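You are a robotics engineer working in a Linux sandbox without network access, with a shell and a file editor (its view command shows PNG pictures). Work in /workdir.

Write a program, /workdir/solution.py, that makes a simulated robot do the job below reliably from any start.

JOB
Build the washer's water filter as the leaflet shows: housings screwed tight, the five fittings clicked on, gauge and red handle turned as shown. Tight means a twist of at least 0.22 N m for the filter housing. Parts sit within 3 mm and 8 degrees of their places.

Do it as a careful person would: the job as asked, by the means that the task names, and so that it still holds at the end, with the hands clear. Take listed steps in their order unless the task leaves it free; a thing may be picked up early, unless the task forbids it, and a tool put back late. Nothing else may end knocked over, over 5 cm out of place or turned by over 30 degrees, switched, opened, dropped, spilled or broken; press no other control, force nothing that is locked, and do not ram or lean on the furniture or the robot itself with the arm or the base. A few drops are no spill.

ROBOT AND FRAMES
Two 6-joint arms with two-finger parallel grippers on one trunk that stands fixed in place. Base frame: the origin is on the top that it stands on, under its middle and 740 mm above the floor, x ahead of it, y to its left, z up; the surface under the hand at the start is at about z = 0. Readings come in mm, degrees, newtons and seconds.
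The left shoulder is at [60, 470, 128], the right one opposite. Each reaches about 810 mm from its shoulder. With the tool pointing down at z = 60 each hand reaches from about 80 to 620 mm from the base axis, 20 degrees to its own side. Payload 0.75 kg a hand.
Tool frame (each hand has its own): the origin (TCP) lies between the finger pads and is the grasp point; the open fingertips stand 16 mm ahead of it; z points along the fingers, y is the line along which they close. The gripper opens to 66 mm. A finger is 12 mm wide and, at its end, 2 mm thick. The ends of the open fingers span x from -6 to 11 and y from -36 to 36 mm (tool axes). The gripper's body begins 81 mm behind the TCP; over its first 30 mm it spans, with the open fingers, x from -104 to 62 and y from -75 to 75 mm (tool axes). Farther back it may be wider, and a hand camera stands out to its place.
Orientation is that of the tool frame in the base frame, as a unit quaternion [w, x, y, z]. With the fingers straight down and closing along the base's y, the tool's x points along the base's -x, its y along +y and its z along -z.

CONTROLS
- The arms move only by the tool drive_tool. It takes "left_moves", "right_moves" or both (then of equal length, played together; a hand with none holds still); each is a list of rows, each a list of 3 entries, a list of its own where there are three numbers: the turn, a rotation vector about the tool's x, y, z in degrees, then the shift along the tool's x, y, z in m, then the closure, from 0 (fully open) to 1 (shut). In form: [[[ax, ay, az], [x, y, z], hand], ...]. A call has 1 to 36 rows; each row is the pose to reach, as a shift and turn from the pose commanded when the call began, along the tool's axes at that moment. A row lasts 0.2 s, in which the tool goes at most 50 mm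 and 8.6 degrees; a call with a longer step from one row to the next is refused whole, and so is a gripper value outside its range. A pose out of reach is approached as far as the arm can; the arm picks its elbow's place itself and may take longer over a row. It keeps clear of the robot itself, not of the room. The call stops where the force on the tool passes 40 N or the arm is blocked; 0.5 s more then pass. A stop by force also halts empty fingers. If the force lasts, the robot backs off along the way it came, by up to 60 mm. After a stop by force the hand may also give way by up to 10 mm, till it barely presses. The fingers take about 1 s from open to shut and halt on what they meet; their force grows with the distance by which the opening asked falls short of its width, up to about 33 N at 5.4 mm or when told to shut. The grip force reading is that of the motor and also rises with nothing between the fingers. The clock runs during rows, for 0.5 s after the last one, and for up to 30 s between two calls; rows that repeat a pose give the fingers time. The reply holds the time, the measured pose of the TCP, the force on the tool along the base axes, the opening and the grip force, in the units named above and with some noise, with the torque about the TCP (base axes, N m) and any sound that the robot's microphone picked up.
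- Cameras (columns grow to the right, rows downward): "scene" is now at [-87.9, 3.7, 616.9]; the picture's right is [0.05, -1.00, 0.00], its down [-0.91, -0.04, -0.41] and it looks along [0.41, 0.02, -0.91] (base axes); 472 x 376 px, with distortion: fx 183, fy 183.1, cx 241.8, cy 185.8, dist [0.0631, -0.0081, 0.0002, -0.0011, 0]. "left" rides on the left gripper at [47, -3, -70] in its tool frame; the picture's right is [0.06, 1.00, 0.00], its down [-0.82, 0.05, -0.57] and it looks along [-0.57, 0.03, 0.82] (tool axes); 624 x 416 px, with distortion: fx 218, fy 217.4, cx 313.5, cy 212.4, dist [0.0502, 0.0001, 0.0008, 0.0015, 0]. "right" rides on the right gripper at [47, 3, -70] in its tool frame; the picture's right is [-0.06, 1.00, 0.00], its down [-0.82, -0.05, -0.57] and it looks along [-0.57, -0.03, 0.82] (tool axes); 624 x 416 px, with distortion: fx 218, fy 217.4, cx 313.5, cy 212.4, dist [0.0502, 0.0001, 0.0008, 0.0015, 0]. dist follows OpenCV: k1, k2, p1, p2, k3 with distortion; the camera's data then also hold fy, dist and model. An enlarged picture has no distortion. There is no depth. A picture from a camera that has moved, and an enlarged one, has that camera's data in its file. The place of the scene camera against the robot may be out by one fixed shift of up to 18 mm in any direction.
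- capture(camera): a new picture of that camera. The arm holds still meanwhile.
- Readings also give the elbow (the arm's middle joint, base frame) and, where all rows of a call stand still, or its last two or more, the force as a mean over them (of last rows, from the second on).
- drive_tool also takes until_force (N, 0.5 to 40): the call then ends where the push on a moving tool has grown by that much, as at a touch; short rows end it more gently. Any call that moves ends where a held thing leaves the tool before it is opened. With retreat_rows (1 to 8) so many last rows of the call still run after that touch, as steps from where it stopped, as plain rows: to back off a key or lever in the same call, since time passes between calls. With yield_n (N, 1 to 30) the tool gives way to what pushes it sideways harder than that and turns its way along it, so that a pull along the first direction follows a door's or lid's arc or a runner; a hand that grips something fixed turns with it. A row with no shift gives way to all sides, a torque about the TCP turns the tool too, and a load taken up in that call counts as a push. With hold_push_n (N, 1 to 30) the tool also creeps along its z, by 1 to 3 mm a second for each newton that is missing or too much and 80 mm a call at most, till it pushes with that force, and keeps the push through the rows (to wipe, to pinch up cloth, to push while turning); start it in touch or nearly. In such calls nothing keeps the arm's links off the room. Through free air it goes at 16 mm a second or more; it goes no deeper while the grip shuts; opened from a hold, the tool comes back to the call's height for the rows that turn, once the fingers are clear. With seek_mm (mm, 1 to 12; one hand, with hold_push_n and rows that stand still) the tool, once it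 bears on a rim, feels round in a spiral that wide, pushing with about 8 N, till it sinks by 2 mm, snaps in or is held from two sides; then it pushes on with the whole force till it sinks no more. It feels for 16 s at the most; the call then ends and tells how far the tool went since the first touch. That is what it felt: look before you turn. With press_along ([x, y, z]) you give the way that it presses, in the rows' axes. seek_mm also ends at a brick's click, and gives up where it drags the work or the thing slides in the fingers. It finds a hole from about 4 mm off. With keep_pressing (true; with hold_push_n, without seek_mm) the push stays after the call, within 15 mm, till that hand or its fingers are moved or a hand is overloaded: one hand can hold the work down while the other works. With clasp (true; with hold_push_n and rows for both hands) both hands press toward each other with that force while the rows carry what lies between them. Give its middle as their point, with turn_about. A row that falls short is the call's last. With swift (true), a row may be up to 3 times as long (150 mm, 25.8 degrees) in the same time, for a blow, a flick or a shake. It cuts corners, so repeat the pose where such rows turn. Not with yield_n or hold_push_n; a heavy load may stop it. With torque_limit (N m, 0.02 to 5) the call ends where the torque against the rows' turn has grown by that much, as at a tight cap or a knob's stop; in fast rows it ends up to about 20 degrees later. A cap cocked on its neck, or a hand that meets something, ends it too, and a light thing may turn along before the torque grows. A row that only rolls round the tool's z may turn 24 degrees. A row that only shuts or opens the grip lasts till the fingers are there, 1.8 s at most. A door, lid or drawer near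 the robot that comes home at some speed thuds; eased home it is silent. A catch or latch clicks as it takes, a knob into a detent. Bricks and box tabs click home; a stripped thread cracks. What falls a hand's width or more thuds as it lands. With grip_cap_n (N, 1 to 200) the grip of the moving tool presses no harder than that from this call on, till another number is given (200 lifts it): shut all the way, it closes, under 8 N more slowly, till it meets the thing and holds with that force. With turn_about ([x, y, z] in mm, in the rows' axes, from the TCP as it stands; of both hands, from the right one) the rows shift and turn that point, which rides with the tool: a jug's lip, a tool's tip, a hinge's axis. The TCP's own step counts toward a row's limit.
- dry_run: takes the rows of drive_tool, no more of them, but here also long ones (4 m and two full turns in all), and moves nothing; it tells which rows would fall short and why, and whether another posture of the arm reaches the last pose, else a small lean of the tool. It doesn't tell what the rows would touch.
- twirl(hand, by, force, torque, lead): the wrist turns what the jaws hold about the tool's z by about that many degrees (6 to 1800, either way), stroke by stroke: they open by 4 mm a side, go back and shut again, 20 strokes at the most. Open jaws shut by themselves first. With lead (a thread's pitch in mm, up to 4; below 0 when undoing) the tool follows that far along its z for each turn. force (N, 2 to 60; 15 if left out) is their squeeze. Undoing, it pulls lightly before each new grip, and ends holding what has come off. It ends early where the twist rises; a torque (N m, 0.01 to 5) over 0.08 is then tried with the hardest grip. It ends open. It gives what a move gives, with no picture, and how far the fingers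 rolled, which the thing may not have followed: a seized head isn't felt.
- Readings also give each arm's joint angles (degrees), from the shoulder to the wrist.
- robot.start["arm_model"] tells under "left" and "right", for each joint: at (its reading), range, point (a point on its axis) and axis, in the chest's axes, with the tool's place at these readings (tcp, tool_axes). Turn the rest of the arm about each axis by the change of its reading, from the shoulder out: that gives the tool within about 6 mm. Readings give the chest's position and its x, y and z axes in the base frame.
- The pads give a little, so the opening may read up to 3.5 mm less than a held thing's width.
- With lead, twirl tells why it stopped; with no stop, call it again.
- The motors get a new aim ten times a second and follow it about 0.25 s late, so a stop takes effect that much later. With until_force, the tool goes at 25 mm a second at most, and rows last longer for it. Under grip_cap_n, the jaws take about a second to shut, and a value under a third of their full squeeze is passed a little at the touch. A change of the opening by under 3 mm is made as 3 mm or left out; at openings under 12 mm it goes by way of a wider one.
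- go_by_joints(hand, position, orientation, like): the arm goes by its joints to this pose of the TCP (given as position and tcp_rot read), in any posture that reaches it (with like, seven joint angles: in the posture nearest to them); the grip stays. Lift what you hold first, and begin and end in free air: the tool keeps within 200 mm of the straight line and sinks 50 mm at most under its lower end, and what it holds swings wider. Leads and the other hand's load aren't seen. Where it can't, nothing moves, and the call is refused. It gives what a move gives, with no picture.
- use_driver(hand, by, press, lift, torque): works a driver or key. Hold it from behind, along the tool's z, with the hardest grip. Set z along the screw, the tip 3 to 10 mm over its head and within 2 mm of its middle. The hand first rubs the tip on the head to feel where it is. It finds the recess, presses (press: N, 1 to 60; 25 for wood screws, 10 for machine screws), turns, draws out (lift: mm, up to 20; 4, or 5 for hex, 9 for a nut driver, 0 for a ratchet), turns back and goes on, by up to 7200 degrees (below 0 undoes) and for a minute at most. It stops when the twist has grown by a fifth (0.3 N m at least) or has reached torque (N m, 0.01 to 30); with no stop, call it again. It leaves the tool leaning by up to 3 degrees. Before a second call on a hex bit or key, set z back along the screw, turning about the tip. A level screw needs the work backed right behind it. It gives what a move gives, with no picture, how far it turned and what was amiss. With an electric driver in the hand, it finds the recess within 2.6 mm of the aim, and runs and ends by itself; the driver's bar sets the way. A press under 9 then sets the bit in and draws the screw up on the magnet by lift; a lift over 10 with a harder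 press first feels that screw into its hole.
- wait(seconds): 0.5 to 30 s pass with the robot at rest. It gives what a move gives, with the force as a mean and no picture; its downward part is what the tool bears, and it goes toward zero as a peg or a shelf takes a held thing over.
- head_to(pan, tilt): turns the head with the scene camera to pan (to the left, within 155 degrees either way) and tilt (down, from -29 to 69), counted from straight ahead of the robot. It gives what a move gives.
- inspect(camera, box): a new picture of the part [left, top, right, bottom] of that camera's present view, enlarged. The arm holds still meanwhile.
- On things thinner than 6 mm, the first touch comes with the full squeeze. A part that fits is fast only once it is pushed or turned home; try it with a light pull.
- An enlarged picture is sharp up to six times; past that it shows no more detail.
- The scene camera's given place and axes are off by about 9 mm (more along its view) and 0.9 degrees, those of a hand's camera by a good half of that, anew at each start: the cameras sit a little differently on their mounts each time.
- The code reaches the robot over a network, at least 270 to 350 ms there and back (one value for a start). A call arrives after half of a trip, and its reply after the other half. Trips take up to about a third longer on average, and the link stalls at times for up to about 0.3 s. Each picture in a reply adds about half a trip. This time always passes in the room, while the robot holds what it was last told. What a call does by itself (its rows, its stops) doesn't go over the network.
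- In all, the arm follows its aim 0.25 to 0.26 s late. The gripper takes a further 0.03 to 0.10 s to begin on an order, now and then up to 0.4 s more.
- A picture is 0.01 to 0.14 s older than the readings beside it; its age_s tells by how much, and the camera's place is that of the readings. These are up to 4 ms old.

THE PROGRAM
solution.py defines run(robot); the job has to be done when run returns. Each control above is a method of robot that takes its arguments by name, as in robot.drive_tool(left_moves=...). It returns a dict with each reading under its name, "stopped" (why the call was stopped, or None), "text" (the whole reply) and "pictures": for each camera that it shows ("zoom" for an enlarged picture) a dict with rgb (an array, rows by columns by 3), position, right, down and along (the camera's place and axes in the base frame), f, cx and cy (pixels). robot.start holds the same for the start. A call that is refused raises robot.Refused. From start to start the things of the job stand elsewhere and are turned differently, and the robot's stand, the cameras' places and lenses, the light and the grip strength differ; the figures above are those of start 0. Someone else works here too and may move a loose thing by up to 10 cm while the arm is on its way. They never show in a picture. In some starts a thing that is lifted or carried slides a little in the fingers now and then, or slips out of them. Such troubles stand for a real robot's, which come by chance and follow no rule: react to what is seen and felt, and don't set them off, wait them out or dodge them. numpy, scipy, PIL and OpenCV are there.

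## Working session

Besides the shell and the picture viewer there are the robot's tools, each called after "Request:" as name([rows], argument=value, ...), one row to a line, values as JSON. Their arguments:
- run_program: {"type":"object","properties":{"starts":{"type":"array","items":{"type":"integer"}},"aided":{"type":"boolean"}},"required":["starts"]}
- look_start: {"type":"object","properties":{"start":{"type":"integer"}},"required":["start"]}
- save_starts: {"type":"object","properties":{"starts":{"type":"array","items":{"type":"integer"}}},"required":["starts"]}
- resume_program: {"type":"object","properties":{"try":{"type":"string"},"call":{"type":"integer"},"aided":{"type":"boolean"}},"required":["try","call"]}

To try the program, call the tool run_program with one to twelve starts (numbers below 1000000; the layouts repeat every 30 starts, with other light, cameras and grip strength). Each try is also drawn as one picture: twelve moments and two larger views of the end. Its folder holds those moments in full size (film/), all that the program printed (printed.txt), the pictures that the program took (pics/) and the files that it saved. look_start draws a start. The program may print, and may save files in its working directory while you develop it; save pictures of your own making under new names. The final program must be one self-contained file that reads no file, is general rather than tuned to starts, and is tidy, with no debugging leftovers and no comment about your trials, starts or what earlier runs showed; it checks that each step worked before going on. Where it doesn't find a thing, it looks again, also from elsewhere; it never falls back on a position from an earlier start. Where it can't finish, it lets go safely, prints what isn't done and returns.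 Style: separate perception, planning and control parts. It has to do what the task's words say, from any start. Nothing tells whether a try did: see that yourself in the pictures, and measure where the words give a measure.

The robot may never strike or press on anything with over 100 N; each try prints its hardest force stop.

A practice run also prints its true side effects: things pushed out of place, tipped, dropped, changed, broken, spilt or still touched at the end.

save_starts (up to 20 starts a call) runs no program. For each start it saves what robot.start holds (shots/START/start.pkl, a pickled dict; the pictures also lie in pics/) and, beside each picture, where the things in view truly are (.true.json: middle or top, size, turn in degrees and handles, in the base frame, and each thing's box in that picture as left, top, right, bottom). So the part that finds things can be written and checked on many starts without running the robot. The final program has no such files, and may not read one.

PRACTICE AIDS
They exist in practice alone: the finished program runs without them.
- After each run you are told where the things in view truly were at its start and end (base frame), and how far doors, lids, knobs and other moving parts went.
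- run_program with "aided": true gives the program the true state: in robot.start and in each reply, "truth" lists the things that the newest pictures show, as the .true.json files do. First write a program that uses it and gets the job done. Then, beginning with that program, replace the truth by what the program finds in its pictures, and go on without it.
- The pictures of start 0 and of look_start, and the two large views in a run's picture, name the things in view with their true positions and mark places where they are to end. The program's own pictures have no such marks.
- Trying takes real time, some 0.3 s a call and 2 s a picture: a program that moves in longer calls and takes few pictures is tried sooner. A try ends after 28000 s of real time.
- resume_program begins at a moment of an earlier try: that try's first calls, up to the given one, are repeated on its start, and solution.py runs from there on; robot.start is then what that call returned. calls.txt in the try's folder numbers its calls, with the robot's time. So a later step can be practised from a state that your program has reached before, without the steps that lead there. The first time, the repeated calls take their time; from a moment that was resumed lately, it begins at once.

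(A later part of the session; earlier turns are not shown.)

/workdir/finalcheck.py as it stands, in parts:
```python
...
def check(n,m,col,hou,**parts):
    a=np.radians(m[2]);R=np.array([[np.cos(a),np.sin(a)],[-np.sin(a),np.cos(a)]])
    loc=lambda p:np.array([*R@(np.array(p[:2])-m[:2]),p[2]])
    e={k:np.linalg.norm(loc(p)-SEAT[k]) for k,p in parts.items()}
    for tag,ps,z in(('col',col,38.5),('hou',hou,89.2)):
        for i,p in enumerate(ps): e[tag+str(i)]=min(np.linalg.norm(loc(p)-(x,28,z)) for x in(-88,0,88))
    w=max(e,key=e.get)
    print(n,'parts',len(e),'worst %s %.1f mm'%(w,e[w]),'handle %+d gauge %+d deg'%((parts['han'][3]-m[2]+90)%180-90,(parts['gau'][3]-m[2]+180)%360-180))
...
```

Request:
run_program(starts=[234,235,236,237,238,239,240,241,242,243,244,245], aided=false)

```text
start 234: the program ran to its end; ended at 2116 s after 1969 calls; force stops 0; side effects: none; picture: runs/044_start234/film.png
truly, at the start (base frame, mm): filter manifold middle [211.0, -10.0, 34.0], turned -108.0 degrees; sealing collar middle [523.0, 290.0, 5.0], turned -46.0 degrees; sediment cartridge middle [236.0, -288.0, 46.0], turned -180.0 degrees; sealing collar middle [14.0, 267.0, 5.0], turned -176.0 degrees; carbon cartridge middle [365.0, 44.0, 46.0], turned 7.0 degrees; sealing collar middle [409.0, 133.0, 5.0], turned 126.0 degrees; resin cartridge middle [348.0, -237.0, 46.0], turned 16.0 degrees; filter housing middle [435.0, 12.0, 27.0], turned -101.0 degrees; filter housing middle [245.0, 336.0, 27.0], turned 37.0 degrees; filter housing middle [410.0, 279.0, 27.0], turned 142.0 degrees; inlet coupling middle [295.0, -419.0, 13.0], turned 173.0 degrees; outlet coupling middle [454.0, -103.0, 13.0], turned -131.0 degrees; valve handle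 middle [174.0, -254.0, 12.0], turned 160.0 degrees; bleed cap middle [438.0, -231.0, 10.0], turned 44.0 degrees; pressure gauge middle [232.0, -360.0, 17.0], turned -170.0 degrees; filter leaflet middle [628.0, -66.0, 133.0], turned -79.0 degrees
truly, at the end (base frame, mm): filter manifold middle [211.0, -10.0, 34.0], turned -108.0 degrees; sealing collar middle [210.0, -102.0, 39.0], turned -51.0 degrees; sediment cartridge middle [264.0, 64.0, 80.0], turned 117.0 degrees; sealing collar middle [238.0, -20.0, 39.0], turned -153.0 degrees; carbon cartridge middle [237.0, -20.0, 80.0], turned 7.0 degrees; sealing collar middle [265.0, 65.0, 38.0], turned 107.0 degrees; resin cartridge middle [211.0, -103.0, 80.0], turned 40.0 degrees; filter housing middle [265.0, 64.0, 89.0], turned 33.0 degrees; filter housing middle [210.0, -103.0, 89.0], turned 145.0 degrees; filter housing middle [238.0, -19.0, 89.0], turned 98.0 degrees; inlet coupling middle [220.0, 132.0, 59.0], turned -132.0 degrees; outlet coupling middle [134.0, -130.0, 60.0], turned 162.0 degrees; valve handle middle [198.0, 63.0, 53.0], turned -109.0 degrees; bleed cap middle [177.0, 1.0, 48.0], turned 70.0 degrees; pressure gauge middle [156.0, -62.0, 55.0], turned -108.0 degrees
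The water filter is built.

start 235: the program ran to its end; ended at 1913 s after 1499 calls; force stops 0; side effects: none; picture: runs/044_start235/film.png
truly, at the start (base frame, mm): filter manifold middle [304.0, 133.0, 34.0], turned -90.0 degrees; sealing collar middle [152.0, 249.0, 5.0], turned -6.0 degrees; sediment cartridge middle [467.0, 169.0, 46.0], turned 128.0 degrees; sealing collar middle [481.0, 379.0, 5.0], turned 2.0 degrees; carbon cartridge middle [377.0, -117.0, 46.0], turned -92.0 degrees; sealing collar middle [405.0, 500.0, 5.0], turned 13.0 degrees; resin cartridge middle [465.0, -256.0, 46.0], turned -99.0 degrees; filter housing middle [453.0, 54.0, 27.0], turned -159.0 degrees; filter housing middle [503.0, 238.0, 27.0], turned 1.0 degrees; filter housing middle [213.0, 545.0, 27.0], turned 77.0 degrees; inlet coupling middle [476.0, -126.0, 13.0], turned -9.0 degrees; outlet coupling middle [208.0, -179.0, 13.0], turned 19.0 degrees; valve handle middle [174.0, 96.0, 12.0], turned -164.0 degrees; bleed cap middle [105.0, -35.0, 10.0], turned 85.0 degrees; pressure gauge middle [98.0, -259.0, 17.0], turned -6.0 degrees
truly, at the end (base frame, mm): filter manifold middle [303.0, 134.0, 34.0], turned -90.0 degrees; sealing collar middle [332.0, 223.0, 39.0], turned 27.0 degrees; sediment cartridge middle [331.0, 223.0, 80.0], turned 113.0 degrees; sealing collar middle [332.0, 134.0, 39.0], turned -24.0 degrees; carbon cartridge middle [331.0, 135.0, 80.0], turned -31.0 degrees; sealing collar middle [331.0, 46.0, 39.0], turned -42.0 degrees; resin cartridge middle [331.0, 47.0, 80.0], turned -22.0 degrees; filter housing middle [332.0, 222.0, 89.0], turned 39.0 degrees; filter housing middle [331.0, 134.0, 89.0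], turned 73.0 degrees; filter housing middle [331.0, 46.0, 89.0], turned -74.0 degrees; inlet coupling middle [268.0, 272.0, 59.0], turned -8.0 degrees; outlet coupling middle [267.0, -4.0, 59.0], turned -175.0 degrees; valve handle middle [268.0, 200.0, 53.0], turned -90.0 degrees; bleed cap middle [267.0, 134.0, 48.0], turned 85.0 degrees; pressure gauge middle [267.0, 68.0, 55.0], turned -90.0 degrees
The water filter is built.

start 236: the program ran to its end; ended at 1862 s after 1412 calls; force stops 0; side effects: none; picture: runs/044_start236/film.png
truly, at the start (base frame, mm): filter manifold middle [235.0, -56.0, 34.0], turned 135.0 degrees; sealing collar middle [151.0, 158.0, 5.0], turned 87.0 degrees; sediment cartridge middle [410.0, -280.0, 46.0], turned -133.0 degrees; sealing collar middle [139.0, 269.0, 5.0], turned 18.0 degrees; carbon cartridge middle [458.0, -351.0, 46.0], turned -76.0 degrees; sealing collar middle [449.0, 194.0, 5.0], turned 47.0 degrees; resin cartridge middle [468.0, -410.0, 46.0], turned 17.0 degrees; filter housing middle [331.0, 294.0, 27.0], turned -137.0 degrees; filter housing middle [544.0, 307.0, 27.0], turned -18.0 degrees; filter housing middle [486.0, 25.0, 27.0], turned -31.0 degrees; inlet coupling middle [340.0, -258.0, 13.0], turned -108.0 degrees; outlet coupling middle [476.0, -176.0, 13.0], turned 69.0 degrees; valve handle middle [373.0, -492.0, 12.0], turned -24.0 degrees; bleed cap middle [227.0, -317.0, 10.0], turned -47.0 degrees; pressure gauge middle [133.0, -276.0, 17.0], turned 141.0 degrees; filter leaflet middle [667.0, 27.0, 133.0], turned -93.0 degrees
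truly, at the end (base frame, mm): filter manifold middle [234.0, -57.0, 34.0], turned 135.0 degrees; sealing collar middle [278.0, -139.0, 39.0], turned 136.0 degrees; sediment cartridge middle [277.0, -140.0, 80.0], turned -103.0 degrees; sealing collar middle [215.0, -77.0, 39.0], turned -98.0 degrees; carbon cartridge middle [215.0, -77.0, 80.0], turned -91.0 degrees; sealing collar middle [151.0, -15.0, 39.0], turned 0.0 degrees; resin cartridge middle [153.0, -16.0, 80.0], turned 84.0 degrees; filter housing middle [215.0, -77.0, 89.0], turned -132.0 degrees; filter housing middle [152.0, -15.0, 89.0], turned -2.0 degrees; filter housing middle [277.0, -139.0, 89.0], turned 56.0 degrees; inlet coupling middle [358.0, -129.0, 59.0], turned 151.0 degrees; outlet coupling middle [162.0, 65.0, 59.0], turned -60.0 degrees; valve handle middle [307.0, -78.0, 53.0], turned 137.0 degrees; bleed cap middle [260.0, -32.0, 48.0], turned -31.0 degrees; pressure gauge middle [213.0, 15.0, 55.0], turned 136.0 degrees
housing: stopped in row 18 (left hand): the held thing left the tool; the commanded pose is now the measured one
The water filter is built.

start 237: the program ran to its end; ended at 1856 s after 1457 calls; force stops 0; side effects: none; picture: runs/044_start237/film.png
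truly, at the start (base frame, mm): filter manifold middle [223.0, 1.0, 34.0], turned -90.0 degrees; sealing collar middle [19.0, 110.0, 5.0], turned -83.0 degrees; sediment cartridge middle [465.0, -41.0, 46.0], turned 128.0 degrees; sealing collar middle [243.0, 340.0, 5.0], turned 136.0 degrees; carbon cartridge middle [68.0, -311.0, 46.0], turned 137.0 degrees; sealing collar middle [243.0, 249.0, 5.0], turned 116.0 degrees; resin cartridge middle [284.0, -330.0, 46.0], turned -98.0 degrees; filter housing middle [456.0, 131.0, 27.0], turned -63.0 degrees; filter housing middle [359.0, 128.0, 27.0], turned -90.0 degrees; filter housing middle [368.0, 316.0, 27.0], turned 121.0 degrees; inlet coupling middle [108.0, -233.0, 13.0], turned 21.0 degrees; outlet coupling middle [415.0, -454.0, 13.0], turned 132.0 degrees; valve handle middle [361.0, -151.0, 12.0], turned -138.0 degrees; bleed cap middle [340.0, -266.0, 10.0], turned -130.0 degrees; pressure gauge middle [343.0, -58.0, 17.0], turned 80.0 degrees; filter leaflet middle [621.0, -3.0, 133.0], turned -86.0 degrees
truly, at the end (base frame, mm): filter manifold middle [224.0, 2.0, 34.0], turned -90.0 degrees; sealing collar middle [251.0, 2.0, 39.0], turned -131.0 degrees; sediment cartridge middle [252.0, 91.0, 80.0], turned -141.0 degrees; sealing collar middle [250.0, -86.0, 39.0], turned 20.0 degrees; carbon cartridge middle [251.0, 2.0, 80.0], turned 90.0 degrees; sealing collar middle [252.0, 90.0, 39.0], turned 96.0 degrees; resin cartridge middle [251.0, -85.0, 80.0], turned -72.0 degrees; filter housing middle [252.0, 2.0, 89.0], turned 42.0 degrees; filter housing middle [252.0, 90.0, 89.0], turned 58.0 degrees; filter housing middle [251.0, -86.0, 89.0], turned 70.0 degrees; inlet coupling middle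 [188.0, 140.0, 59.0], turned -54.0 degrees; outlet coupling middle [187.0, -136.0, 59.0], turned 164.0 degrees; valve handle middle [188.0, 68.0, 53.0], turned 89.0 degrees; bleed cap middle [188.0, 2.0, 48.0], turned -146.0 degrees; pressure gauge middle [187.0, -64.0, 55.0], turned -91.0 degrees
The water filter is built.

start 238: the program ran to its end; ended at 1765 s after 1358 calls; force stops 0; side effects: none; picture: runs/044_start238/film.png
truly, at the start (base frame, mm): filter manifold middle [291.0, 58.0, 34.0], turned -89.0 degrees; sealing collar middle [109.0, 266.0, 5.0], turned 9.0 degrees; sediment cartridge middle [449.0, 21.0, 46.0], turned 3.0 degrees; sealing collar middle [249.0, 294.0, 5.0], turned 159.0 degrees; carbon cartridge middle [469.0, -110.0, 46.0], turned -87.0 degrees; sealing collar middle [419.0, 336.0, 5.0], turned -18.0 degrees; resin cartridge middle [441.0, -209.0, 46.0], turned -75.0 degrees; filter housing middle [511.0, 332.0, 27.0], turned -94.0 degrees; filter housing middle [277.0, 463.0, 27.0], turned 79.0 degrees; filter housing middle [478.0, 110.0, 27.0], turned -74.0 degrees; inlet coupling middle [413.0, -59.0, 13.0], turned -14.0 degrees; outlet coupling middle [166.0, -132.0, 13.0], turned -101.0 degrees; valve handle middle [80.0, -222.0, 12.0], turned 26.0 degrees; bleed cap middle [119.0, 53.0, 10.0], turned -29.0 degrees; pressure gauge middle [278.0, -349.0, 17.0], turned -140.0 degrees; filter leaflet middle [671.0, -25.0, 133.0], turned -86.0 degrees
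truly, at the end (base frame, mm): filter manifold middle [291.0, 58.0, 34.0], turned -90.0 degrees; sealing collar middle [320.0, 58.0, 39.0], turned 40.0 degrees; sediment cartridge middle [318.0, 146.0, 80.0], turned 28.0 degrees; sealing collar middle [319.0, 146.0, 39.0], turned 159.0 degrees; carbon cartridge middle [319.0, 57.0, 80.0], turned -44.0 degrees; sealing collar middle [320.0, -30.0, 39.0], turned -35.0 degrees; resin cartridge middle [320.0, -31.0, 80.0], turned -45.0 degrees; filter housing middle [319.0, 58.0, 89.0], turned 75.0 degrees; filter housing middle [320.0, -30.0, 89.0], turned 90.0 degrees; filter housing middle [318.0, 146.0, 89.0], turned 87.0 degrees; inlet coupling middle [254.0, 195.0, 59.0], turned -29.0 degrees; outlet coupling middle [256.0, -81.0, 59.0], turned 137.0 degrees; valve handle middle [255.0, 123.0, 53.0], turned -88.0 degrees; bleed cap middle [255.0, 57.0, 48.0], turned -134.0 degrees; pressure gauge middle [256.0, -9.0, 55.0], turned -89.0 degrees
The water filter is built.

start 239: the program ran to its end; ended at 2207 s after 2124 calls; force stops 0; side effects: none; picture: runs/044_start239/film.png
truly, at the start (base frame, mm): filter manifold middle [256.0, -66.0, 34.0], turned 93.0 degrees; sealing collar middle [45.0, 247.0, 5.0], turned 85.0 degrees; sediment cartridge middle [228.0, -363.0, 46.0], turned 127.0 degrees; sealing collar middle [130.0, 234.0, 5.0], turned 117.0 degrees; carbon cartridge middle [159.0, -328.0, 46.0], turned 87.0 degrees; sealing collar middle [48.0, 340.0, 5.0], turned 139.0 degrees; resin cartridge middle [345.0, -501.0, 46.0], turned -88.0 degrees; filter housing middle [244.0, 179.0, 27.0], turned 65.0 degrees; filter housing middle [354.0, 186.0, 27.0],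 turned -77.0 degrees; filter housing middle [269.0, 370.0, 27.0], turned -40.0 degrees; inlet coupling middle [90.0, -65.0, 13.0], turned 155.0 degrees; outlet coupling middle [290.0, -322.0, 13.0], turned 75.0 degrees; valve handle middle [46.0, -135.0, 12.0], turned 35.0 degrees; bleed cap middle [100.0, -324.0, 10.0], turned -69.0 degrees; pressure gauge middle [-27.0, -214.0, 17.0], turned 64.0 degrees; filter leaflet middle [498.0, -97.0, 133.0], turned -90.0 degrees
truly, at the end (base frame, mm): filter manifold middle [254.0, -66.0, 34.0], turned 93.0 degrees; sediment cartridge middle [231.0, -156.0, 81.0], turned 172.0 degrees; sealing collar middle [232.0, -156.0, 38.0], turned 164.0 degrees; carbon cartridge middle [226.0, -68.0, 80.0], turned 86.0 degrees; sealing collar middle [221.0, 20.0, 39.0], turned -19.0 degrees; resin cartridge middle [222.0, 19.0, 81.0], turned -16.0 degrees; filter housing middle [227.0, -67.0, 89.0], turned 152.0 degrees; filter housing middle [231.0, -155.0, 89.0], turned 24.0 degrees; filter housing middle [222.0, 21.0, 89.0], turned 36.0 degrees; inlet coupling middle [298.0, -201.0, 60.0], turned -167.0 degrees; outlet coupling middle [283.0, 74.0, 59.0], turned -50.0 degrees; valve handle middle [294.0, -130.0, 53.0], turned 92.0 degrees; bleed cap middle [290.0, -64.0, 48.0], turned -127.0 degrees; pressure gauge middle [287.0, 2.0, 55.0], turned 92.0 degrees
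pressure gauge: stopped in row 5 (right hand): the held thing left the tool; the commanded pose is now the measured one
The water filter is built.

start 240: the program ran to its end; ended at 1864 s after 1422 calls; force stops 0; side effects: none; picture: runs/044_start240/film.png
truly, at the start (base frame, mm): filter manifold middle [209.0, 7.0, 34.0], turned -107.0 degrees; sealing collar middle [389.0, 377.0, 5.0], turned -160.0 degrees; sediment cartridge middle [129.0, -248.0, 46.0], turned 86.0 degrees; sealing collar middle [281.0, 355.0, 5.0], turned -132.0 degrees; carbon cartridge middle [432.0, 68.0, 46.0], turned -35.0 degrees; sealing collar middle [370.0, 223.0, 5.0], turned 127.0 degrees; resin cartridge middle [380.0, -140.0, 46.0], turned 62.0 degrees; filter housing middle [489.0, 262.0, 27.0], turned 9.0 degrees; filter housing middle [80.0, 280.0, 27.0], turned -42.0 degrees; filter housing middle [439.0, 482.0, 27.0], turned -87.0 degrees; inlet coupling middle [360.0, -81.0, 13.0], turned -8.0 degrees; outlet coupling middle [257.0, -341.0, 13.0], turned -41.0 degrees; valve handle middle [295.0, -249.0, 12.0], turned -137.0 degrees; bleed cap middle [456.0, -222.0, 10.0], turned -34.0 degrees; pressure gauge middle [389.0, -276.0, 17.0], turned 112.0 degrees; filter leaflet middle [623.0, -65.0, 133.0], turned -89.0 degrees
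truly, at the end (base frame, mm): filter manifold middle [210.0, 8.0, 34.0], turned -106.0 degrees; sealing collar middle [212.0, -84.0, 39.0], turned 48.0 degrees; sediment cartridge middle [262.0, 85.0, 81.0], turned 114.0 degrees; sealing collar middle [237.0, 0.0, 39.0], turned -178.0 degrees; carbon cartridge middle [238.0, 0.0, 80.0], turned -63.0 degrees; sealing collar middle [261.0, 84.0, 39.0], turned 96.0 degrees; resin cartridge middle [213.0, -85.0, 80.0], turned 89.0 degrees; filter housing middle [237.0, 0.0, 89.0], turned 99.0 degrees; filter housing middle [262.0, 84.0, 89.0], turned 78.0 degrees; filter housing middle [213.0, -85.0, 89.0], turned 115.0 degrees; inlet coupling middle [215.0, 150.0, 59.0], turned 31.0 degrees; outlet coupling middle [137.0, -115.0, 59.0], turned 103.0 degrees; valve handle middle [194.0, 81.0, 53.0], turned -107.0 degrees; bleed cap middle [176.0, 18.0, 48.0], turned -52.0 degrees; pressure gauge middle [157.0, -45.0, 55.0], turned -106.0 degrees
The water filter is built.

start 241: the program ran to its end; ended at 1977 s after 1701 calls; force stops 0; side effects: none; picture: runs/044_start241/film.png
truly, at the start (base frame, mm): filter manifold middle [217.0, -10.0, 34.0], turned -97.0 degrees; sealing collar middle [307.0, 243.0, 5.0], turned -8.0 degrees; sediment cartridge middle [388.0, -193.0, 46.0], turned 19.0 degrees; sealing collar middle [297.0, 393.0, 5.0], turned -102.0 degrees; carbon cartridge middle [365.0, -24.0, 46.0], turned 155.0 degrees; sealing collar middle [208.0, 395.0, 5.0], turned 114.0 degrees; resin cartridge middle [304.0, -385.0, 46.0], turned -159.0 degrees; filter housing middle [185.0, 245.0, 27.0], turned 178.0 degrees; filter housing middle [405.0, 173.0, 27.0],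 turned -80.0 degrees; filter housing middle [417.0, 368.0, 27.0], turned 165.0 degrees; inlet coupling middle [113.0, -287.0, 13.0], turned 178.0 degrees; outlet coupling middle [395.0, -436.0, 13.0], turned 33.0 degrees; valve handle middle [456.0, -190.0, 12.0], turned -28.0 degrees; bleed cap middle [98.0, -202.0, 10.0], turned -115.0 degrees; pressure gauge middle [422.0, -303.0, 17.0], turned 136.0 degrees; filter leaflet middle [636.0, 137.0, 133.0], turned -97.0 degrees
truly, at the end (base frame, mm): filter manifold middle [216.0, -10.0, 34.0], turned -97.0 degrees; sealing collar middle [256.0, 74.0, 38.0], turned -29.0 degrees; sediment cartridge middle [254.0, 74.0, 80.0], turned 88.0 degrees; sealing collar middle [232.0, -101.0, 39.0], turned -121.0 degrees; carbon cartridge middle [244.0, -14.0, 80.0], turned 162.0 degrees; sealing collar middle [245.0, -14.0, 39.0], turned 88.0 degrees; resin cartridge middle [232.0, -101.0, 80.0], turned -105.0 degrees; filter housing middle [244.0, -14.0, 89.0], turned 94.0 degrees; filter housing middle [255.0, 74.0, 89.0], turned 15.0 degrees; filter housing middle [233.0, -101.0, 89.0], turned 61.0 degrees; inlet coupling middle [198.0, 131.0, 60.0], turned -23.0 degrees; outlet coupling middle [163.0, -142.0, 59.0], turned -174.0 degrees; valve handle middle [189.0, 60.0, 53.0], turned 79.0 degrees; bleed cap middle [180.0, -6.0, 48.0], turned -92.0 degrees; pressure gauge middle [172.0, -71.0, 55.0], turned -97.0 degrees
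The water filter is built.

start 242: the program ran to its end; ended at 1746 s after 1326 calls; force stops 0; side effects: none; picture: runs/044_start242/film.png
truly, at the start (base frame, mm): filter manifold middle [262.0, -60.0, 34.0], turned -83.0 degrees; sealing collar middle [344.0, 295.0, 5.0], turned 24.0 degrees; sediment cartridge middle [327.0, -316.0, 46.0], turned 91.0 degrees; sealing collar middle [156.0, 317.0, 5.0], turned 28.0 degrees; carbon cartridge middle [437.0, -181.0, 46.0], turned 114.0 degrees; sealing collar middle [472.0, -81.0, 5.0], turned -16.0 degrees; resin cartridge middle [327.0, -393.0, 46.0], turned 172.0 degrees; filter housing middle [416.0, 41.0, 27.0], turned 68.0 degrees; filter housing middle [434.0, 183.0, 27.0], turned 175.0 degrees; filter housing middle [112.0, 200.0, 27.0], turned 158.0 degrees; inlet coupling middle [483.0, -275.0, 13.0], turned 34.0 degrees; outlet coupling middle [239.0, -481.0, 13.0], turned -43.0 degrees; valve handle middle [124.0, -230.0, 12.0], turned 50.0 degrees; bleed cap middle [396.0, -347.0, 10.0], turned -74.0 degrees; pressure gauge middle [432.0, -425.0, 17.0], turned -81.0 degrees; filter leaflet middle [643.0, 28.0, 133.0], turned -83.0 degrees
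truly, at the end (base frame, mm): filter manifold middle [261.0, -60.0, 34.0], turned -83.0 degrees; sealing collar middle [289.0, -56.0, 39.0], turned 43.0 degrees; sediment cartridge middle [278.0, 31.0, 80.0], turned -83.0 degrees; sealing collar middle [300.0, -143.0, 39.0], turned 97.0 degrees; carbon cartridge middle [288.0, -57.0, 80.0], turned 135.0 degrees; sealing collar middle [277.0, 32.0, 39.0], turned 7.0 degrees; resin cartridge middle [299.0, -144.0, 80.0], turned -153.0 degrees; filter housing middle [278.0, 31.0, 89.0], turned -83.0 degrees; filter housing middle [289.0, -56.0, 89.0], turned -49.0 degrees; filter housing middle [300.0, -144.0, 89.0], turned 75.0 degrees; inlet coupling middle [208.0, 72.0, 59.0], turned 28.0 degrees; outlet coupling middle [243.0, -202.0, 59.0], turned 122.0 degrees; valve handle middle [217.0, 1.0, 53.0], turned 96.0 degrees; bleed cap middle [225.0, -65.0, 48.0], turned 172.0 degrees; pressure gauge middle [234.0, -130.0, 55.0], turned -83.0 degrees
The water filter is built.

start 243: the program ran to its end; ended at 1932 s after 1733 calls; force stops 0; side effects: none; picture: runs/044_start243/film.png
truly, at the start (base frame, mm): filter manifold middle [229.0, 99.0, 34.0], turned -91.0 degrees; sealing collar middle [212.0, 513.0, 5.0], turned -55.0 degrees; sediment cartridge middle [94.0, -36.0, 46.0], turned -151.0 degrees; sealing collar middle [263.0, 321.0, 5.0], turned -63.0 degrees; carbon cartridge middle [365.0, -63.0, 46.0], turned 22.0 degrees; sealing collar middle [403.0, 155.0, 5.0], turned -138.0 degrees; resin cartridge middle [412.0, -306.0, 46.0], turned -33.0 degrees; filter housing middle [410.0, 308.0, 27.0], turned 101.0 degrees; filter housing middle [354.0, 431.0, 27.0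], turned -146.0 degrees; filter housing middle [162.0, 337.0, 27.0], turned 7.0 degrees; inlet coupling middle [390.0, 57.0, 13.0], turned -38.0 degrees; outlet coupling middle [-5.0, -281.0, 13.0], turned 101.0 degrees; valve handle middle [302.0, -138.0, 12.0], turned 148.0 degrees; bleed cap middle [174.0, -152.0, 10.0], turned 160.0 degrees; pressure gauge middle [255.0, -315.0, 17.0], turned 161.0 degrees; filter leaflet middle [625.0, 23.0, 133.0], turned -77.0 degrees
truly, at the end (base frame, mm): filter manifold middle [226.0, 100.0, 34.0], turned -90.0 degrees; sealing collar middle [254.0, 12.0, 39.0], turned -103.0 degrees; sediment cartridge middle [253.0, 188.0, 80.0], turned -149.0 degrees; sealing collar middle [253.0, 188.0, 39.0], turned -80.0 degrees; carbon cartridge middle [253.0, 100.0, 80.0], turned 11.0 degrees; sealing collar middle [254.0, 100.0, 39.0], turned -153.0 degrees; resin cartridge middle [255.0, 11.0, 80.0], turned 11.0 degrees; filter housing middle [254.0, 100.0, 89.0], turned 43.0 degrees; filter housing middle [254.0, 12.0, 89.0], turned 70.0 degrees; filter housing middle [253.0, 188.0, 89.0], turned 36.0 degrees; inlet coupling middle [189.0, 238.0, 59.0], turned -107.0 degrees; outlet coupling middle [190.0, -38.0, 59.0], turned -30.0 degrees; valve handle middle [189.0, 166.0, 53.0], turned -91.0 degrees; bleed cap middle [190.0, 100.0, 48.0], turned 176.0 degrees; pressure gauge middle [190.0, 34.0, 55.0], turned -90.0 degrees
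housing: a pose was out of reach
The water filter is built.

start 244: the program ran to its end; ended at 1951 s after 1824 calls; force stops 0; side effects: none; picture: runs/044_start244/film.png
truly, at the start (base frame, mm): filter manifold middle [147.0, -10.0, 34.0], turned -95.0 degrees; sealing collar middle [342.0, -67.0, 5.0], turned 150.0 degrees; sediment cartridge middle [514.0, -326.0, 46.0], turned -159.0 degrees; sealing collar middle [240.0, 234.0, 5.0], turned 41.0 degrees; carbon cartridge middle [383.0, -220.0, 46.0], turned 44.0 degrees; sealing collar middle [106.0, 219.0, 5.0], turned 156.0 degrees; resin cartridge middle [325.0, -324.0, 46.0], turned 34.0 degrees; filter housing middle [373.0, 44.0, 27.0], turned -129.0 degrees; filter housing middle [376.0, 221.0, 27.0], turned 23.0 degrees; filter housing middle [221.0, 356.0, 27.0], turned 39.0 degrees; inlet coupling middle [286.0, -232.0, 13.0], turned 133.0 degrees; outlet coupling middle [343.0, -502.0, 13.0], turned -178.0 degrees; valve handle middle [513.0, -143.0, 12.0], turned 14.0 degrees; bleed cap middle [153.0, -227.0, 10.0], turned 176.0 degrees; pressure gauge middle [442.0, -314.0, 17.0], turned -17.0 degrees; filter leaflet middle [669.0, -155.0, 133.0], turned -95.0 degrees
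truly, at the end (base frame, mm): filter manifold middle [147.0, -10.0, 34.0], turned -95.0 degrees; sealing collar middle [174.0, -12.0, 39.0], turned 171.0 degrees; sediment cartridge middle [182.0, 76.0, 80.0], turned -115.0 degrees; sealing collar middle [167.0, -101.0, 38.0], turned -71.0 degrees; carbon cartridge middle [175.0, -13.0, 80.0], turned 66.0 degrees; sealing collar middle [182.0, 75.0, 39.0], turned 163.0 degrees; resin cartridge middle [167.0, -100.0, 80.0], turned 73.0 degrees; filter housing middle [182.0, 75.0, 89.0], turned 19.0 degrees; filter housing middle [174.0, -12.0, 89.0], turned 66.0 degrees; filter housing middle [167.0, -100.0, 89.0], turned -170.0 degrees; inlet coupling middle [123.0, 131.0, 59.0], turned -127.0 degrees; outlet coupling middle [99.0, -144.0, 59.0], turned 175.0 degrees; valve handle middle [116.0, 59.0, 53.0], turned 85.0 degrees; bleed cap middle [111.0, -7.0, 48.0], turned 172.0 degrees; pressure gauge middle [105.0, -72.0, 55.0], turned -95.0 degrees
The water filter is built.

start 245: the program ran to its end; ended at 2013 s after 1873 calls; force stops 0; side effects: none; picture: runs/044_start245/film.png
truly, at the start (base frame, mm): filter manifold middle [272.0, 35.0, 34.0], turned -92.0 degrees; sealing collar middle [66.0, 137.0, 5.0], turned 167.0 degrees; sediment cartridge middle [253.0, -319.0, 46.0], turned 7.0 degrees; sealing collar middle [178.0, 308.0, 5.0], turned -24.0 degrees; carbon cartridge middle [346.0, -191.0, 46.0], turned -102.0 degrees; sealing collar middle [467.0, -62.0, 5.0], turned 14.0 degrees; resin cartridge middle [388.0, -101.0, 46.0], turned -43.0 degrees; filter housing middle [299.0, 364.0, 27.0], turned 39.0 degrees; filter housing middle [540.0, 254.0,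 27.0], turned 7.0 degrees; filter housing middle [439.0, 174.0, 27.0], turned 98.0 degrees; inlet coupling middle [385.0, 52.0, 13.0], turned 46.0 degrees; outlet coupling middle [143.0, -135.0, 13.0], turned 176.0 degrees; valve handle middle [404.0, -18.0, 12.0], turned -90.0 degrees; bleed cap middle [57.0, -189.0, 10.0], turned 72.0 degrees; pressure gauge middle [522.0, -166.0, 17.0], turned -80.0 degrees; filter leaflet middle [673.0, -49.0, 133.0], turned -89.0 degrees
truly, at the end (base frame, mm): filter manifold middle [273.0, 34.0, 34.0], turned -92.0 degrees; sealing collar middle [299.0, -55.0, 39.0], turned -93.0 degrees; sediment cartridge middle [304.0, 121.0, 80.0], turned 48.0 degrees; sealing collar middle [304.0, 120.0, 39.0], turned -24.0 degrees; carbon cartridge middle [301.0, 33.0, 80.0], turned -59.0 degrees; sealing collar middle [300.0, 32.0, 39.0], turned -6.0 degrees; resin cartridge middle [298.0, -55.0, 80.0], turned -33.0 degrees; filter housing middle [301.0, 33.0, 89.0], turned 70.0 degrees; filter housing middle [298.0, -55.0, 89.0], turned 85.0 degrees; filter housing middle [304.0, 121.0, 89.0], turned 53.0 degrees; inlet coupling middle [242.0, 173.0, 59.0], turned 12.0 degrees; outlet coupling middle [232.0, -103.0, 59.0], turned 178.0 degrees; valve handle middle [239.0, 101.0, 53.0], turned -93.0 degrees; bleed cap middle [237.0, 35.0, 48.0], turned 56.0 degrees; pressure gauge middle [235.0, -31.0, 55.0], turned -92.0 degrees
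The water filter is built.
```

```bash
cd /workdir && md5sum solution.py v/final_d.py && cat finalcheck.py && head -20 chk035.py && ls runs/044_start234 runs/044_start236
```

```text
140a4146cb49219bde80ba03040982b3  solution.py
140a4146cb49219bde80ba03040982b3  v/final_d.py
# end places as reported by run_program, typed in: manifold (x,y,yaw), then parts (x,y,z[,yaw])
import numpy as np,sys,json
SEAT=dict(sed=(-88,28,80.2),car=(0,28,80.2),res=(88,28,80.2),inl=(-138,-36,59.3),out=(138,-36,59.3),han=(-66,-36,53),cap=(0,-36,48),gau=(66,-36,55))
def check(n,m,col,hou,**parts):
    a=np.radians(m[2]);R=np.array([[np.cos(a),np.sin(a)],[-np.sin(a),np.cos(a)]])
    loc=lambda p:np.array([*R@(np.array(p[:2])-m[:2]),p[2]])
    e={k:np.linalg.norm(loc(p)-SEAT[k]) for k,p in parts.items()}
    for tag,ps,z in(('col',col,38.5),('hou',hou,89.2)):
        for i,p in enumerate(ps): e[tag+str(i)]=min(np.linalg.norm(loc(p)-(x,28,z)) for x in(-88,0,88))
    w=max(e,key=e.get)
    print(n,'parts',len(e),'worst %s %.1f mm'%(w,e[w]),'handle %+d gauge %+d deg'%((parts['han'][3]-m[2]+90)%180-90,(parts['gau'][3]-m[2]+180)%360-180))
if __name__=='__main__':
  check(20,(305,-50,-90),[(333,-50,38),(333,38,39),(334,-138,39)],[(333,-50,89),(333,38,89),(333,-138,89)],sed=(332,39,80),car=(333,-51,80),res=(332,-139,80),inl=(269,88,59),out=(269,-188,59),han=(269,16,53,88),cap=(269,-50,48),gau=(269,-116,55,-90))
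  check(21,(351,-13,102),[(342,-105,39),(324,-19,39),(305,67,39)],[(305,67,89),(342,-105,89),(324,-19,89)],sed=(341,-106,81),car=(323,-20,82),res=(304,68,81),inl=(415,-140,59),out=(357,130,59),han=(400,-70,53,103),cap=(386,-5,48),gau=(372,59,55,102))
  check(22,(243,-103,77),[(215,-97,39),(236,-11,39),(196,-182,39)],[(196,-182,89),(236,-11,89),(216,-96,89)],sed=(195,-183,80),car=(215,-97,80),res=(236,-11,80),inl=(247,-245,59),out=(309,24,59),han=(263,-175,53,-104),cap=(278,-111,48),gau=(293,-46,55,77))
  check(23,(303,-56,-89),[(332,-143,39)],[(331,-56,89),(332,-144,89),(330,32,89)],sed=(330,33,80),car=(331,-57,81),res=(332,-144,80),inl=(265,81,59),out=(269,-195,60),han=(266,9,53,-88),cap=(267,-57,48),gau=(268,-123,55,-90))
  check(24,(211,-11,-108),[(210,-103,39),(237,-20,39),(266,64,39)],[(266,64,89),(211,-104,89),(238,-20,89)],sed=(266,63,80),car=(238,-20,80),res=(210,-104,80),inl=(220,131,59),out=(134,-131,59),han=(198,63,53,-108),cap=(177,0,48),gau=(157,-63,55,-108))
  check(25,(304,134,-90),[(331,222,39),(331,134,39),(331,46,39)],[(332,222,89),(332,134,89),(332,46,89)],sed=(332,223,80),car=(332,135,80),res=(333,47,80),inl=(267,272,59),out=(268,-4,59),han=(268,200,53,-89),cap=(268,134,48),gau=(268,68,55,-90))
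  check(26,(231,-52,135),[(272,-134,39),(211,-73,39),(150,-10,39)],[(211,-72,89),(149,-9,89),(273,-135,89)],sed=(273,-134,80),car=(211,-73,80),res=(150,-10,80),inl=(354,-125,59),out=(160,71,59),han=(303,-74,53,139),cap=(257,-27,48),gau=(210,20,55,135))
  check(27,(222,-1,-90),[(250,-1,39),(250,-89,39),(251,87,39)],[(250,-1,89),(251,87,89),(250,-89,89)],sed=(250,88,80),car=(251,-1,80),res=(250,-90,81),inl=(187,137,59),out=(186,-139,59),han=(187,65,53,88),cap=(186,-1,48),gau=(186,-67,55,-90))
  check(28,(291,58,-90),[(319,58,39),(318,146,39),(320,-30,39)],[(319,58,89),(320,-30,89),(319,146,89)],sed=(318,147,80),car=(319,59,80),res=(320,-31,81),inl=(254,196,59),out=(256,-80,59),han=(255,124,53,-90),cap=(255,58,48),gau=(255,-8,55,-89))
  check(29,(258,-66,94),[(237,-156,39),(223,19,39)],[(230,-68,89),(236,-156,89),(223,20,89)],sed=(235,-157,81),car=(229,-69,81),res=(223,19,80),inl=(303,-201,59),out=(283,74,59),han=(298,-129,53,96),cap=(293,-63,48),gau=(289,2,55,95))
from finalcheck import check
check(210,(209,7,-107),[],[(236,-1,89),(261,83,89),(211,-86,89)],sed=(261,83,80),car=(235,-1,80),res=(211,-86,80),inl=(215,149,59),out=(135,-115,59),han=(194,80,53,-108),cap=(175,17,48),gau=(156,-46,55,-106))
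check(211,(217,-10,-98),[(234,-101,39),(244,-14,39)],[(245,-13,89),(256,74,89),(233,-101,89)],sed=(256,75,80),car=(245,-14,80),res=(233,-101,80),inl=(199,132,59),out=(163,-142,59),han=(190,60,53,84),cap=(181,-5,48),gau=(173,-70,55,-98))
check(212,(263,-60,-83),[(291,-56,39),(301,-144,39),(280,32,39)],[(280,31,89),(290,-56,89),(301,-144,89)],sed=(279,31,80),car=(290,-57,80),res=(301,-144,80),inl=(210,73,59),out=(243,-201,59),han=(219,1,53,94),cap=(227,-64,48),gau=(235,-130,55,-84))
check(213,(230,99,-92),[(255,9,39),(260,186,39),(257,97,39)],[(258,98,89),(255,10,89),(260,186,89)],sed=(259,186,82),car=(257,98,80),res=(256,10,80),inl=(197,237,59),out=(190,-38,59),han=(195,166,53,90),cap=(194,100,48),gau=(192,34,55,-92))
check(214,(147,-11,-95),[(174,-13,39),(167,-101,39),(183,74,39)],[(182,75,89),(175,-13,89),(168,-101,89)],sed=(182,75,80),car=(175,-14,80),res=(168,-102,80),inl=(123,130,59),out=(100,-145,59),han=(117,58,53,84),cap=(111,-8,48),gau=(106,-74,55,-95))
check(215,(272,35,-92),[(297,-53,39),(302,123,39),(299,35,39)],[(300,34,89),(297,-54,89),(302,122,89)],sed=(302,123,80),car=(300,35,80),res=(296,-54,80),inl=(240,174,59),out=(231,-102,59),han=(238,102,53,-91),cap=(236,36,48),gau=(234,-30,55,-91))
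check(216,(205,-45,-83),[(243,-129,39),(222,46,38),(233,-41,39)],[(233,-42,89),(222,46,89),(243,-129,89)],sed=(222,46,80),car=(233,-42,80),res=(243,-130,80),inl=(153,88,59),out=(185,-186,60),han=(161,16,53,95),cap=(169,-49,48),gau=(177,-115,55,-83))
check(217,(278,-24,-91),[(305,-113,39),(308,63,39)],[(307,63,89),(305,-113,89),(306,-25,89)],sed=(307,64,80),car=(307,-25,80),res=(306,-113,80),inl=(244,114,59),out=(241,-162,59),han=(243,42,53,89),cap=(242,-24,48),gau=(241,-90,55,-90))
check(218,(277,-77,-90),[(305,-165,39)],[(305,-77,89),(305,-165,89),(305,11,89)],sed=(305,11,80),car=(304,-78,80),res=(305,-165,80),inl=(240,61,59),out=(241,-215,59),han=(241,-11,53,89),cap=(241,-77,48),gau=(241,-143,55,-91))
check(219,(301,-69,-88),[(325,20,39),(331,-156,39),(330,-68,39)],[(326,20,89),(332,-156,89),(329,-68,89)],sed=(327,20,80),car=(330,-69,80),res=(333,-157,81),inl=(261,68,59),out=(270,-208,59),han=(263,-4,53,-87),cap=(265,-70,48),gau=(267,-136,55,-89))
check(220,(154,10,81),[(127,14,39),(140,100,39),(113,-73,39)],[(140,101,97),(113,-73,89),(127,14,89)],sed=(113,-74,80),car=(126,13,80),res=(140,101,80),inl=(169,-132,60),out=(211,141,59),han=(180,-61,53,-99),cap=(190,4,48),gau=(200,69,56,84))
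check(221,(262,9,-94),[(283,-81,39),(296,93,39)],[(290,7,89),(283,-81,89),(296,94,89)],sed=(295,95,80),car=(289,6,80),res=(283,-82,80),inl=(236,149,60),out=(216,-126,59),han=(231,77,53,86),cap=(226,11,48),gau=(221,-55,55,-94))
runs/044_start234:
calls.txt
film
film.png
pics
printed.txt
solution.py

runs/044_start236:
calls.txt
film
film.png
pics
printed.txt
solution.py
```

```bash
cd /workdir && cat > chk044.py <<'E'
from finalcheck import check
check(234,(211,-10,-108),[(210,-102,39),(238,-20,39),(265,65,38)],[(265,64,89),(210,-103,89),(238,-19,89)],sed=(264,64,80),car=(237,-20,80),res=(211,-103,80),inl=(220,132,59),out=(134,-130,60),han=(198,63,53,-109),cap=(177,1,48),gau=(156,-62,55,-108))
check(235,(303,134,-90),[(332,223,39),(332,134,39),(331,46,39)],[(332,222,89),(331,134,89),(331,46,89)],sed=(331,223,80),car=(331,135,80),res=(331,47,80),inl=(268,272,59),out=(267,-4,59),han=(268,200,53,-90),cap=(267,134,48),gau=(267,68,55,-90))
check(236,(234,-57,135),[(278,-139,39),(215,-77,39),(151,-15,39)],[(215,-77,89),(152,-15,89),(277,-139,89)],sed=(277,-140,80),car=(215,-77,80),res=(153,-16,80),inl=(358,-129,59),out=(162,65,59),han=(307,-78,53,137),cap=(260,-32,48),gau=(213,15,55,136))
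check(237,(224,2,-90),[(251,2,39),(250,-86,39),(252,90,39)],[(252,2,89),(252,90,89),(251,-86,89)],sed=(252,91,80),car=(251,2,80),res=(251,-85,80),inl=(188,140,59),out=(187,-136,59),han=(188,68,53,89),cap=(188,2,48),gau=(187,-64,55,-91))
check(238,(291,58,-90),[(320,58,39),(319,146,39),(320,-30,39)],[(319,58,89),(320,-30,89),(318,146,89)],sed=(318,146,80),car=(319,57,80),res=(320,-31,80),inl=(254,195,59),out=(256,-81,59),han=(255,123,53,-88),cap=(255,57,48),gau=(256,-9,55,-89))
check(239,(254,-66,93),[(232,-156,38),(221,20,39)],[(227,-67,89),(231,-155,89),(222,21,89)],sed=(231,-156,81),car=(226,-68,80),res=(222,19,81),inl=(298,-201,60),out=(283,74,59),han=(294,-130,53,92),cap=(290,-64,48),gau=(287,2,55,92))
check(240,(210,8,-106),[(212,-84,39),(237,0,39),(261,84,39)],[(237,0,89),(262,84,89),(213,-85,89)],sed=(262,85,81),car=(238,0,80),res=(213,-85,80),inl=(215,150,59),out=(137,-115,59),han=(194,81,53,-107),cap=(176,18,48),gau=(157,-45,55,-106))
check(241,(216,-10,-97),[(256,74,38),(232,-101,39),(245,-14,39)],[(244,-14,89),(255,74,89),(233,-101,89)],sed=(254,74,80),car=(244,-14,80),res=(232,-101,80),inl=(198,131,60),out=(163,-142,59),han=(189,60,53,79),cap=(180,-6,48),gau=(172,-71,55,-97))
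check(242,(261,-60,-83),[(289,-56,39),(300,-143,39),(277,32,39)],[(278,31,89),(289,-56,89),(300,-144,89)],sed=(278,31,80),car=(288,-57,80),res=(299,-144,80),inl=(208,72,59),out=(243,-202,59),han=(217,1,53,96),cap=(225,-65,48),gau=(234,-130,55,-83))
check(243,(226,100,-90),[(254,12,39),(253,188,39),(254,100,39)],[(254,100,89),(254,12,89),(253,188,89)],sed=(253,188,80),car=(253,100,80),res=(255,11,80),inl=(189,238,59),out=(190,-38,59),han=(189,166,53,-91),cap=(190,100,48),gau=(190,34,55,-90))
check(244,(147,-10,-95),[(174,-12,39),(167,-101,38),(182,75,39)],[(182,75,89),(174,-12,89),(167,-100,89)],sed=(182,76,80),car=(175,-13,80),res=(167,-100,80),inl=(123,131,59),out=(99,-144,59),han=(116,59,53,85),cap=(111,-7,48),gau=(105,-72,55,-95))
check(245,(273,34,-92),[(299,-55,39),(304,120,39),(300,32,39)],[(301,33,89),(298,-55,89),(304,121,89)],sed=(304,121,80),car=(301,33,80),res=(298,-55,80),inl=(242,173,59),out=(232,-103,59),han=(239,101,53,-93),cap=(237,35,48),gau=(235,-31,55,-92))
E
python3 chk044.py; for d in runs/044_*; do echo "== $d: snaps $(grep -ci snap $d/calls.txt) thuds $(grep -ci thud $d/calls.txt) cracks $(grep -ci crack $d/calls.txt)"; cat $d/printed.txt; done; head -5 runs/044_start236/calls.txt | cut -c1-300; grep -n "left the tool" runs/044_*/calls.txt | cut -c1-300
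```

```text
234 parts 14 worst car 1.5 mm handle -1 gauge +0 deg
235 parts 14 worst col0 1.5 mm handle +0 gauge +0 deg
236 parts 14 worst res 1.8 mm handle +2 gauge +1 deg
237 parts 14 worst col1 2.1 mm handle -1 gauge -1 deg
238 parts 14 worst inl 1.4 mm handle +2 gauge +1 deg
239 parts 13 worst res 1.7 mm handle -1 gauge -1 deg
240 parts 14 worst inl 1.7 mm handle -1 gauge +0 deg
241 parts 14 worst col0 1.6 mm handle -4 gauge +0 deg
242 parts 14 worst col2 1.7 mm handle -1 gauge +0 deg
243 parts 14 worst res 1.4 mm handle -1 gauge +0 deg
244 parts 14 worst col0 1.1 mm handle +0 gauge +0 deg
245 parts 14 worst col2 1.5 mm handle -1 gauge +0 deg
== runs/044_start234: snaps 0 thuds 0 cracks 0
The water filter is built.
== runs/044_start235: snaps 0 thuds 0 cracks 0
The water filter is built.
== runs/044_start236: snaps 0 thuds 0 cracks 0
housing: stopped in row 18 (left hand): the held thing left the tool; the commanded pose is now the measured one
The water filter is built.
== runs/044_start237: snaps 0 thuds 0 cracks 0
The water filter is built.
== runs/044_start238: snaps 0 thuds 0 cracks 0
The water filter is built.
== runs/044_start239: snaps 0 thuds 0 cracks 0
pressure gauge: stopped in row 5 (right hand): the held thing left the tool; the commanded pose is now the measured one
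The water filter is built.
== runs/044_start240: snaps 0 thuds 0 cracks 0
The water filter is built.
== runs/044_start241: snaps 0 thuds 0 cracks 0
The water filter is built.
== runs/044_start242: snaps 0 thuds 0 cracks 0
The water filter is built.
== runs/044_start243: snaps 0 thuds 0 cracks 0
housing: a pose was out of reach
The water filter is built.
== runs/044_start244: snaps 0 thuds 0 cracks 0
The water filter is built.
== runs/044_start245: snaps 0 thuds 0 cracks 0
The water filter is built.
1 0.9 s go_by_joints
2 5.8 s drive_tool
3 7.0 s drive_tool
4 8.1 s go_by_joints
5 10.9 s drive_tool
```

View /workdir/runs/044_start239/film.png

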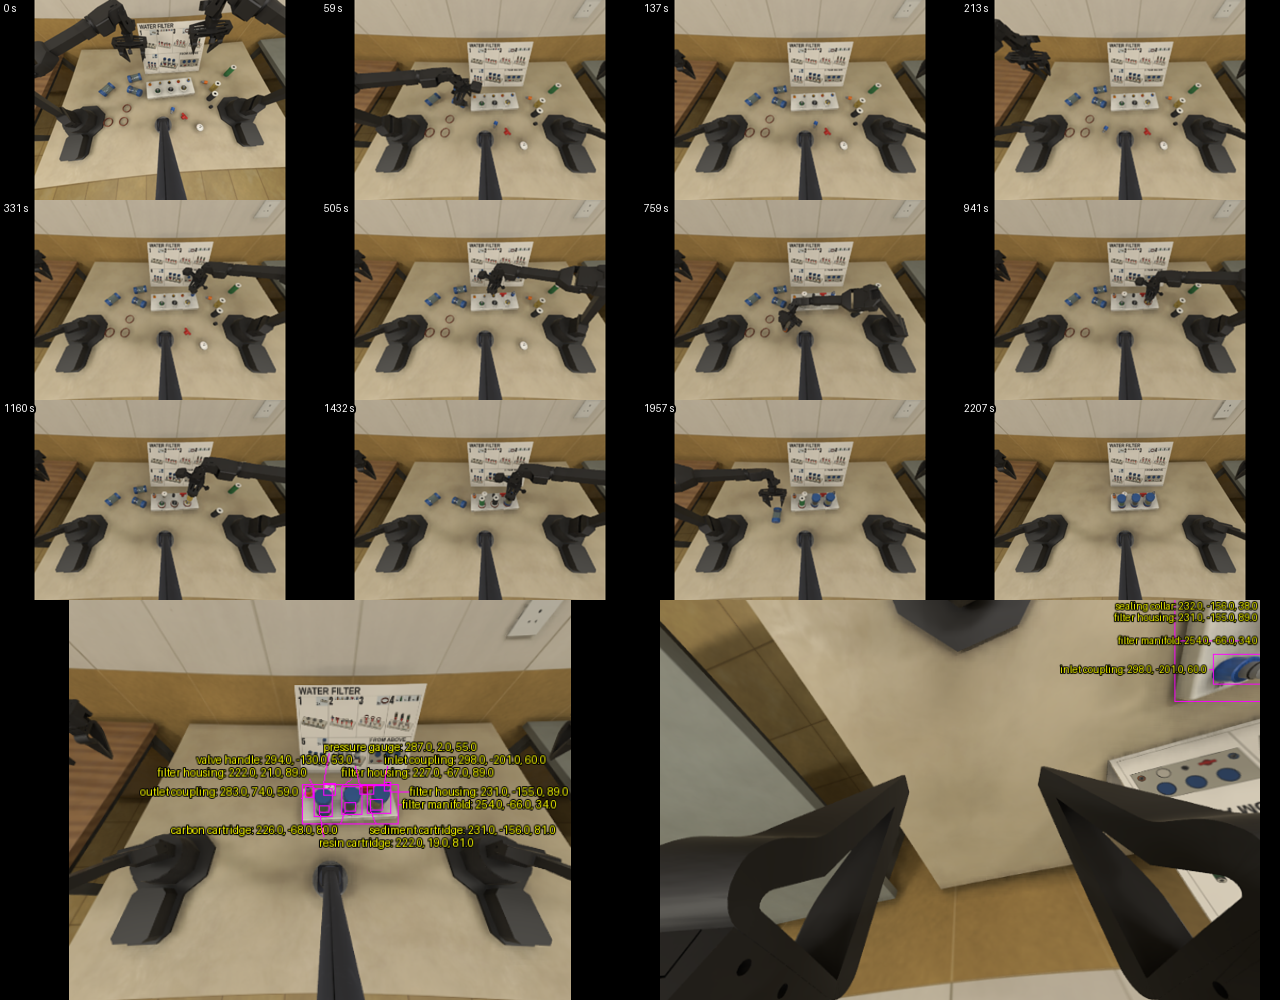

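```bash
cd /workdir && ls runs/044_start239/film runs/044_start239/pics | head -30; ls runs/044_start239/pics | wc -l; cat strip.py; python3 - <<'E'
from PIL import Image
import glob
fs=sorted(glob.glob('/workdir/runs/044_start239/film/*.png'))
print(fs,[Image.open(f).size for f in fs[:2]])
E
```

```text
runs/044_start239/film:
00_0s.png
01_59s.png
02_137s.png
03_213s.png
04_331s.png
05_505s.png
06_759s.png
07_941s.png
08_1160s.png
09_1432s.png
10_1957s.png
11_2207s.png

runs/044_start239/pics:
000_left.json
000_left.png
000_right.json
000_right.png
000_scene.json
000_scene.png
008_scene.json
008_scene.png
009_zoom.json
009_zoom.png
010_zoom.json
010_zoom.png
011_zoom.json
011_zoom.png
012_zoom.json
388
# strip.py RUN from to out [cols scale]: contact sheet of the program's hand-camera pictures by file number
import os,sys
from PIL import Image,ImageDraw
run,a,b,out=sys.argv[1],int(sys.argv[2]),int(sys.argv[3]),sys.argv[4];cols=int(sys.argv[5]) if len(sys.argv)>5 else 5;sc=float(sys.argv[6]) if len(sys.argv)>6 else 0.55
d=f'/workdir/runs/{run}/pics/'
fs=[f for n,f in sorted((int(f.split('_')[0]),f) for f in os.listdir(d) if f.endswith('.png')) if a<=n<=b and ('left' in f or 'right' in f)]
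w,h=int(624*sc),int(416*sc);W=Image.new('RGB',(w*cols,h*-(-len(fs)//cols)))
for i,f in enumerate(fs):
    im=Image.open(d+f).convert('RGB').resize((w,h),Image.LANCZOS);ImageDraw.Draw(im).text((4,4),f[:-4],fill=(255,255,0));W.paste(im,(w*(i%cols),h*(i//cols)))
W.save(out);print(len(fs))
['/workdir/runs/044_start239/film/00_0s.png', '/workdir/runs/044_start239/film/01_59s.png', '/workdir/runs/044_start239/film/02_137s.png', '/workdir/runs/044_start239/film/03_213s.png', '/workdir/runs/044_start239/film/04_331s.png', '/workdir/runs/044_start239/film/05_505s.png', '/workdir/runs/044_start239/film/06_759s.png', '/workdir/runs/044_start239/film/07_941s.png', '/workdir/runs/044_start239/film/08_1160s.png', '/workdir/runs/044_start239/film/09_1432s.png', '/workdir/runs/044_start239/film/10_1957s.png', '/workdir/runs/044_start239/film/11_2207s.png'] [(640, 400), (640, 400)]
```

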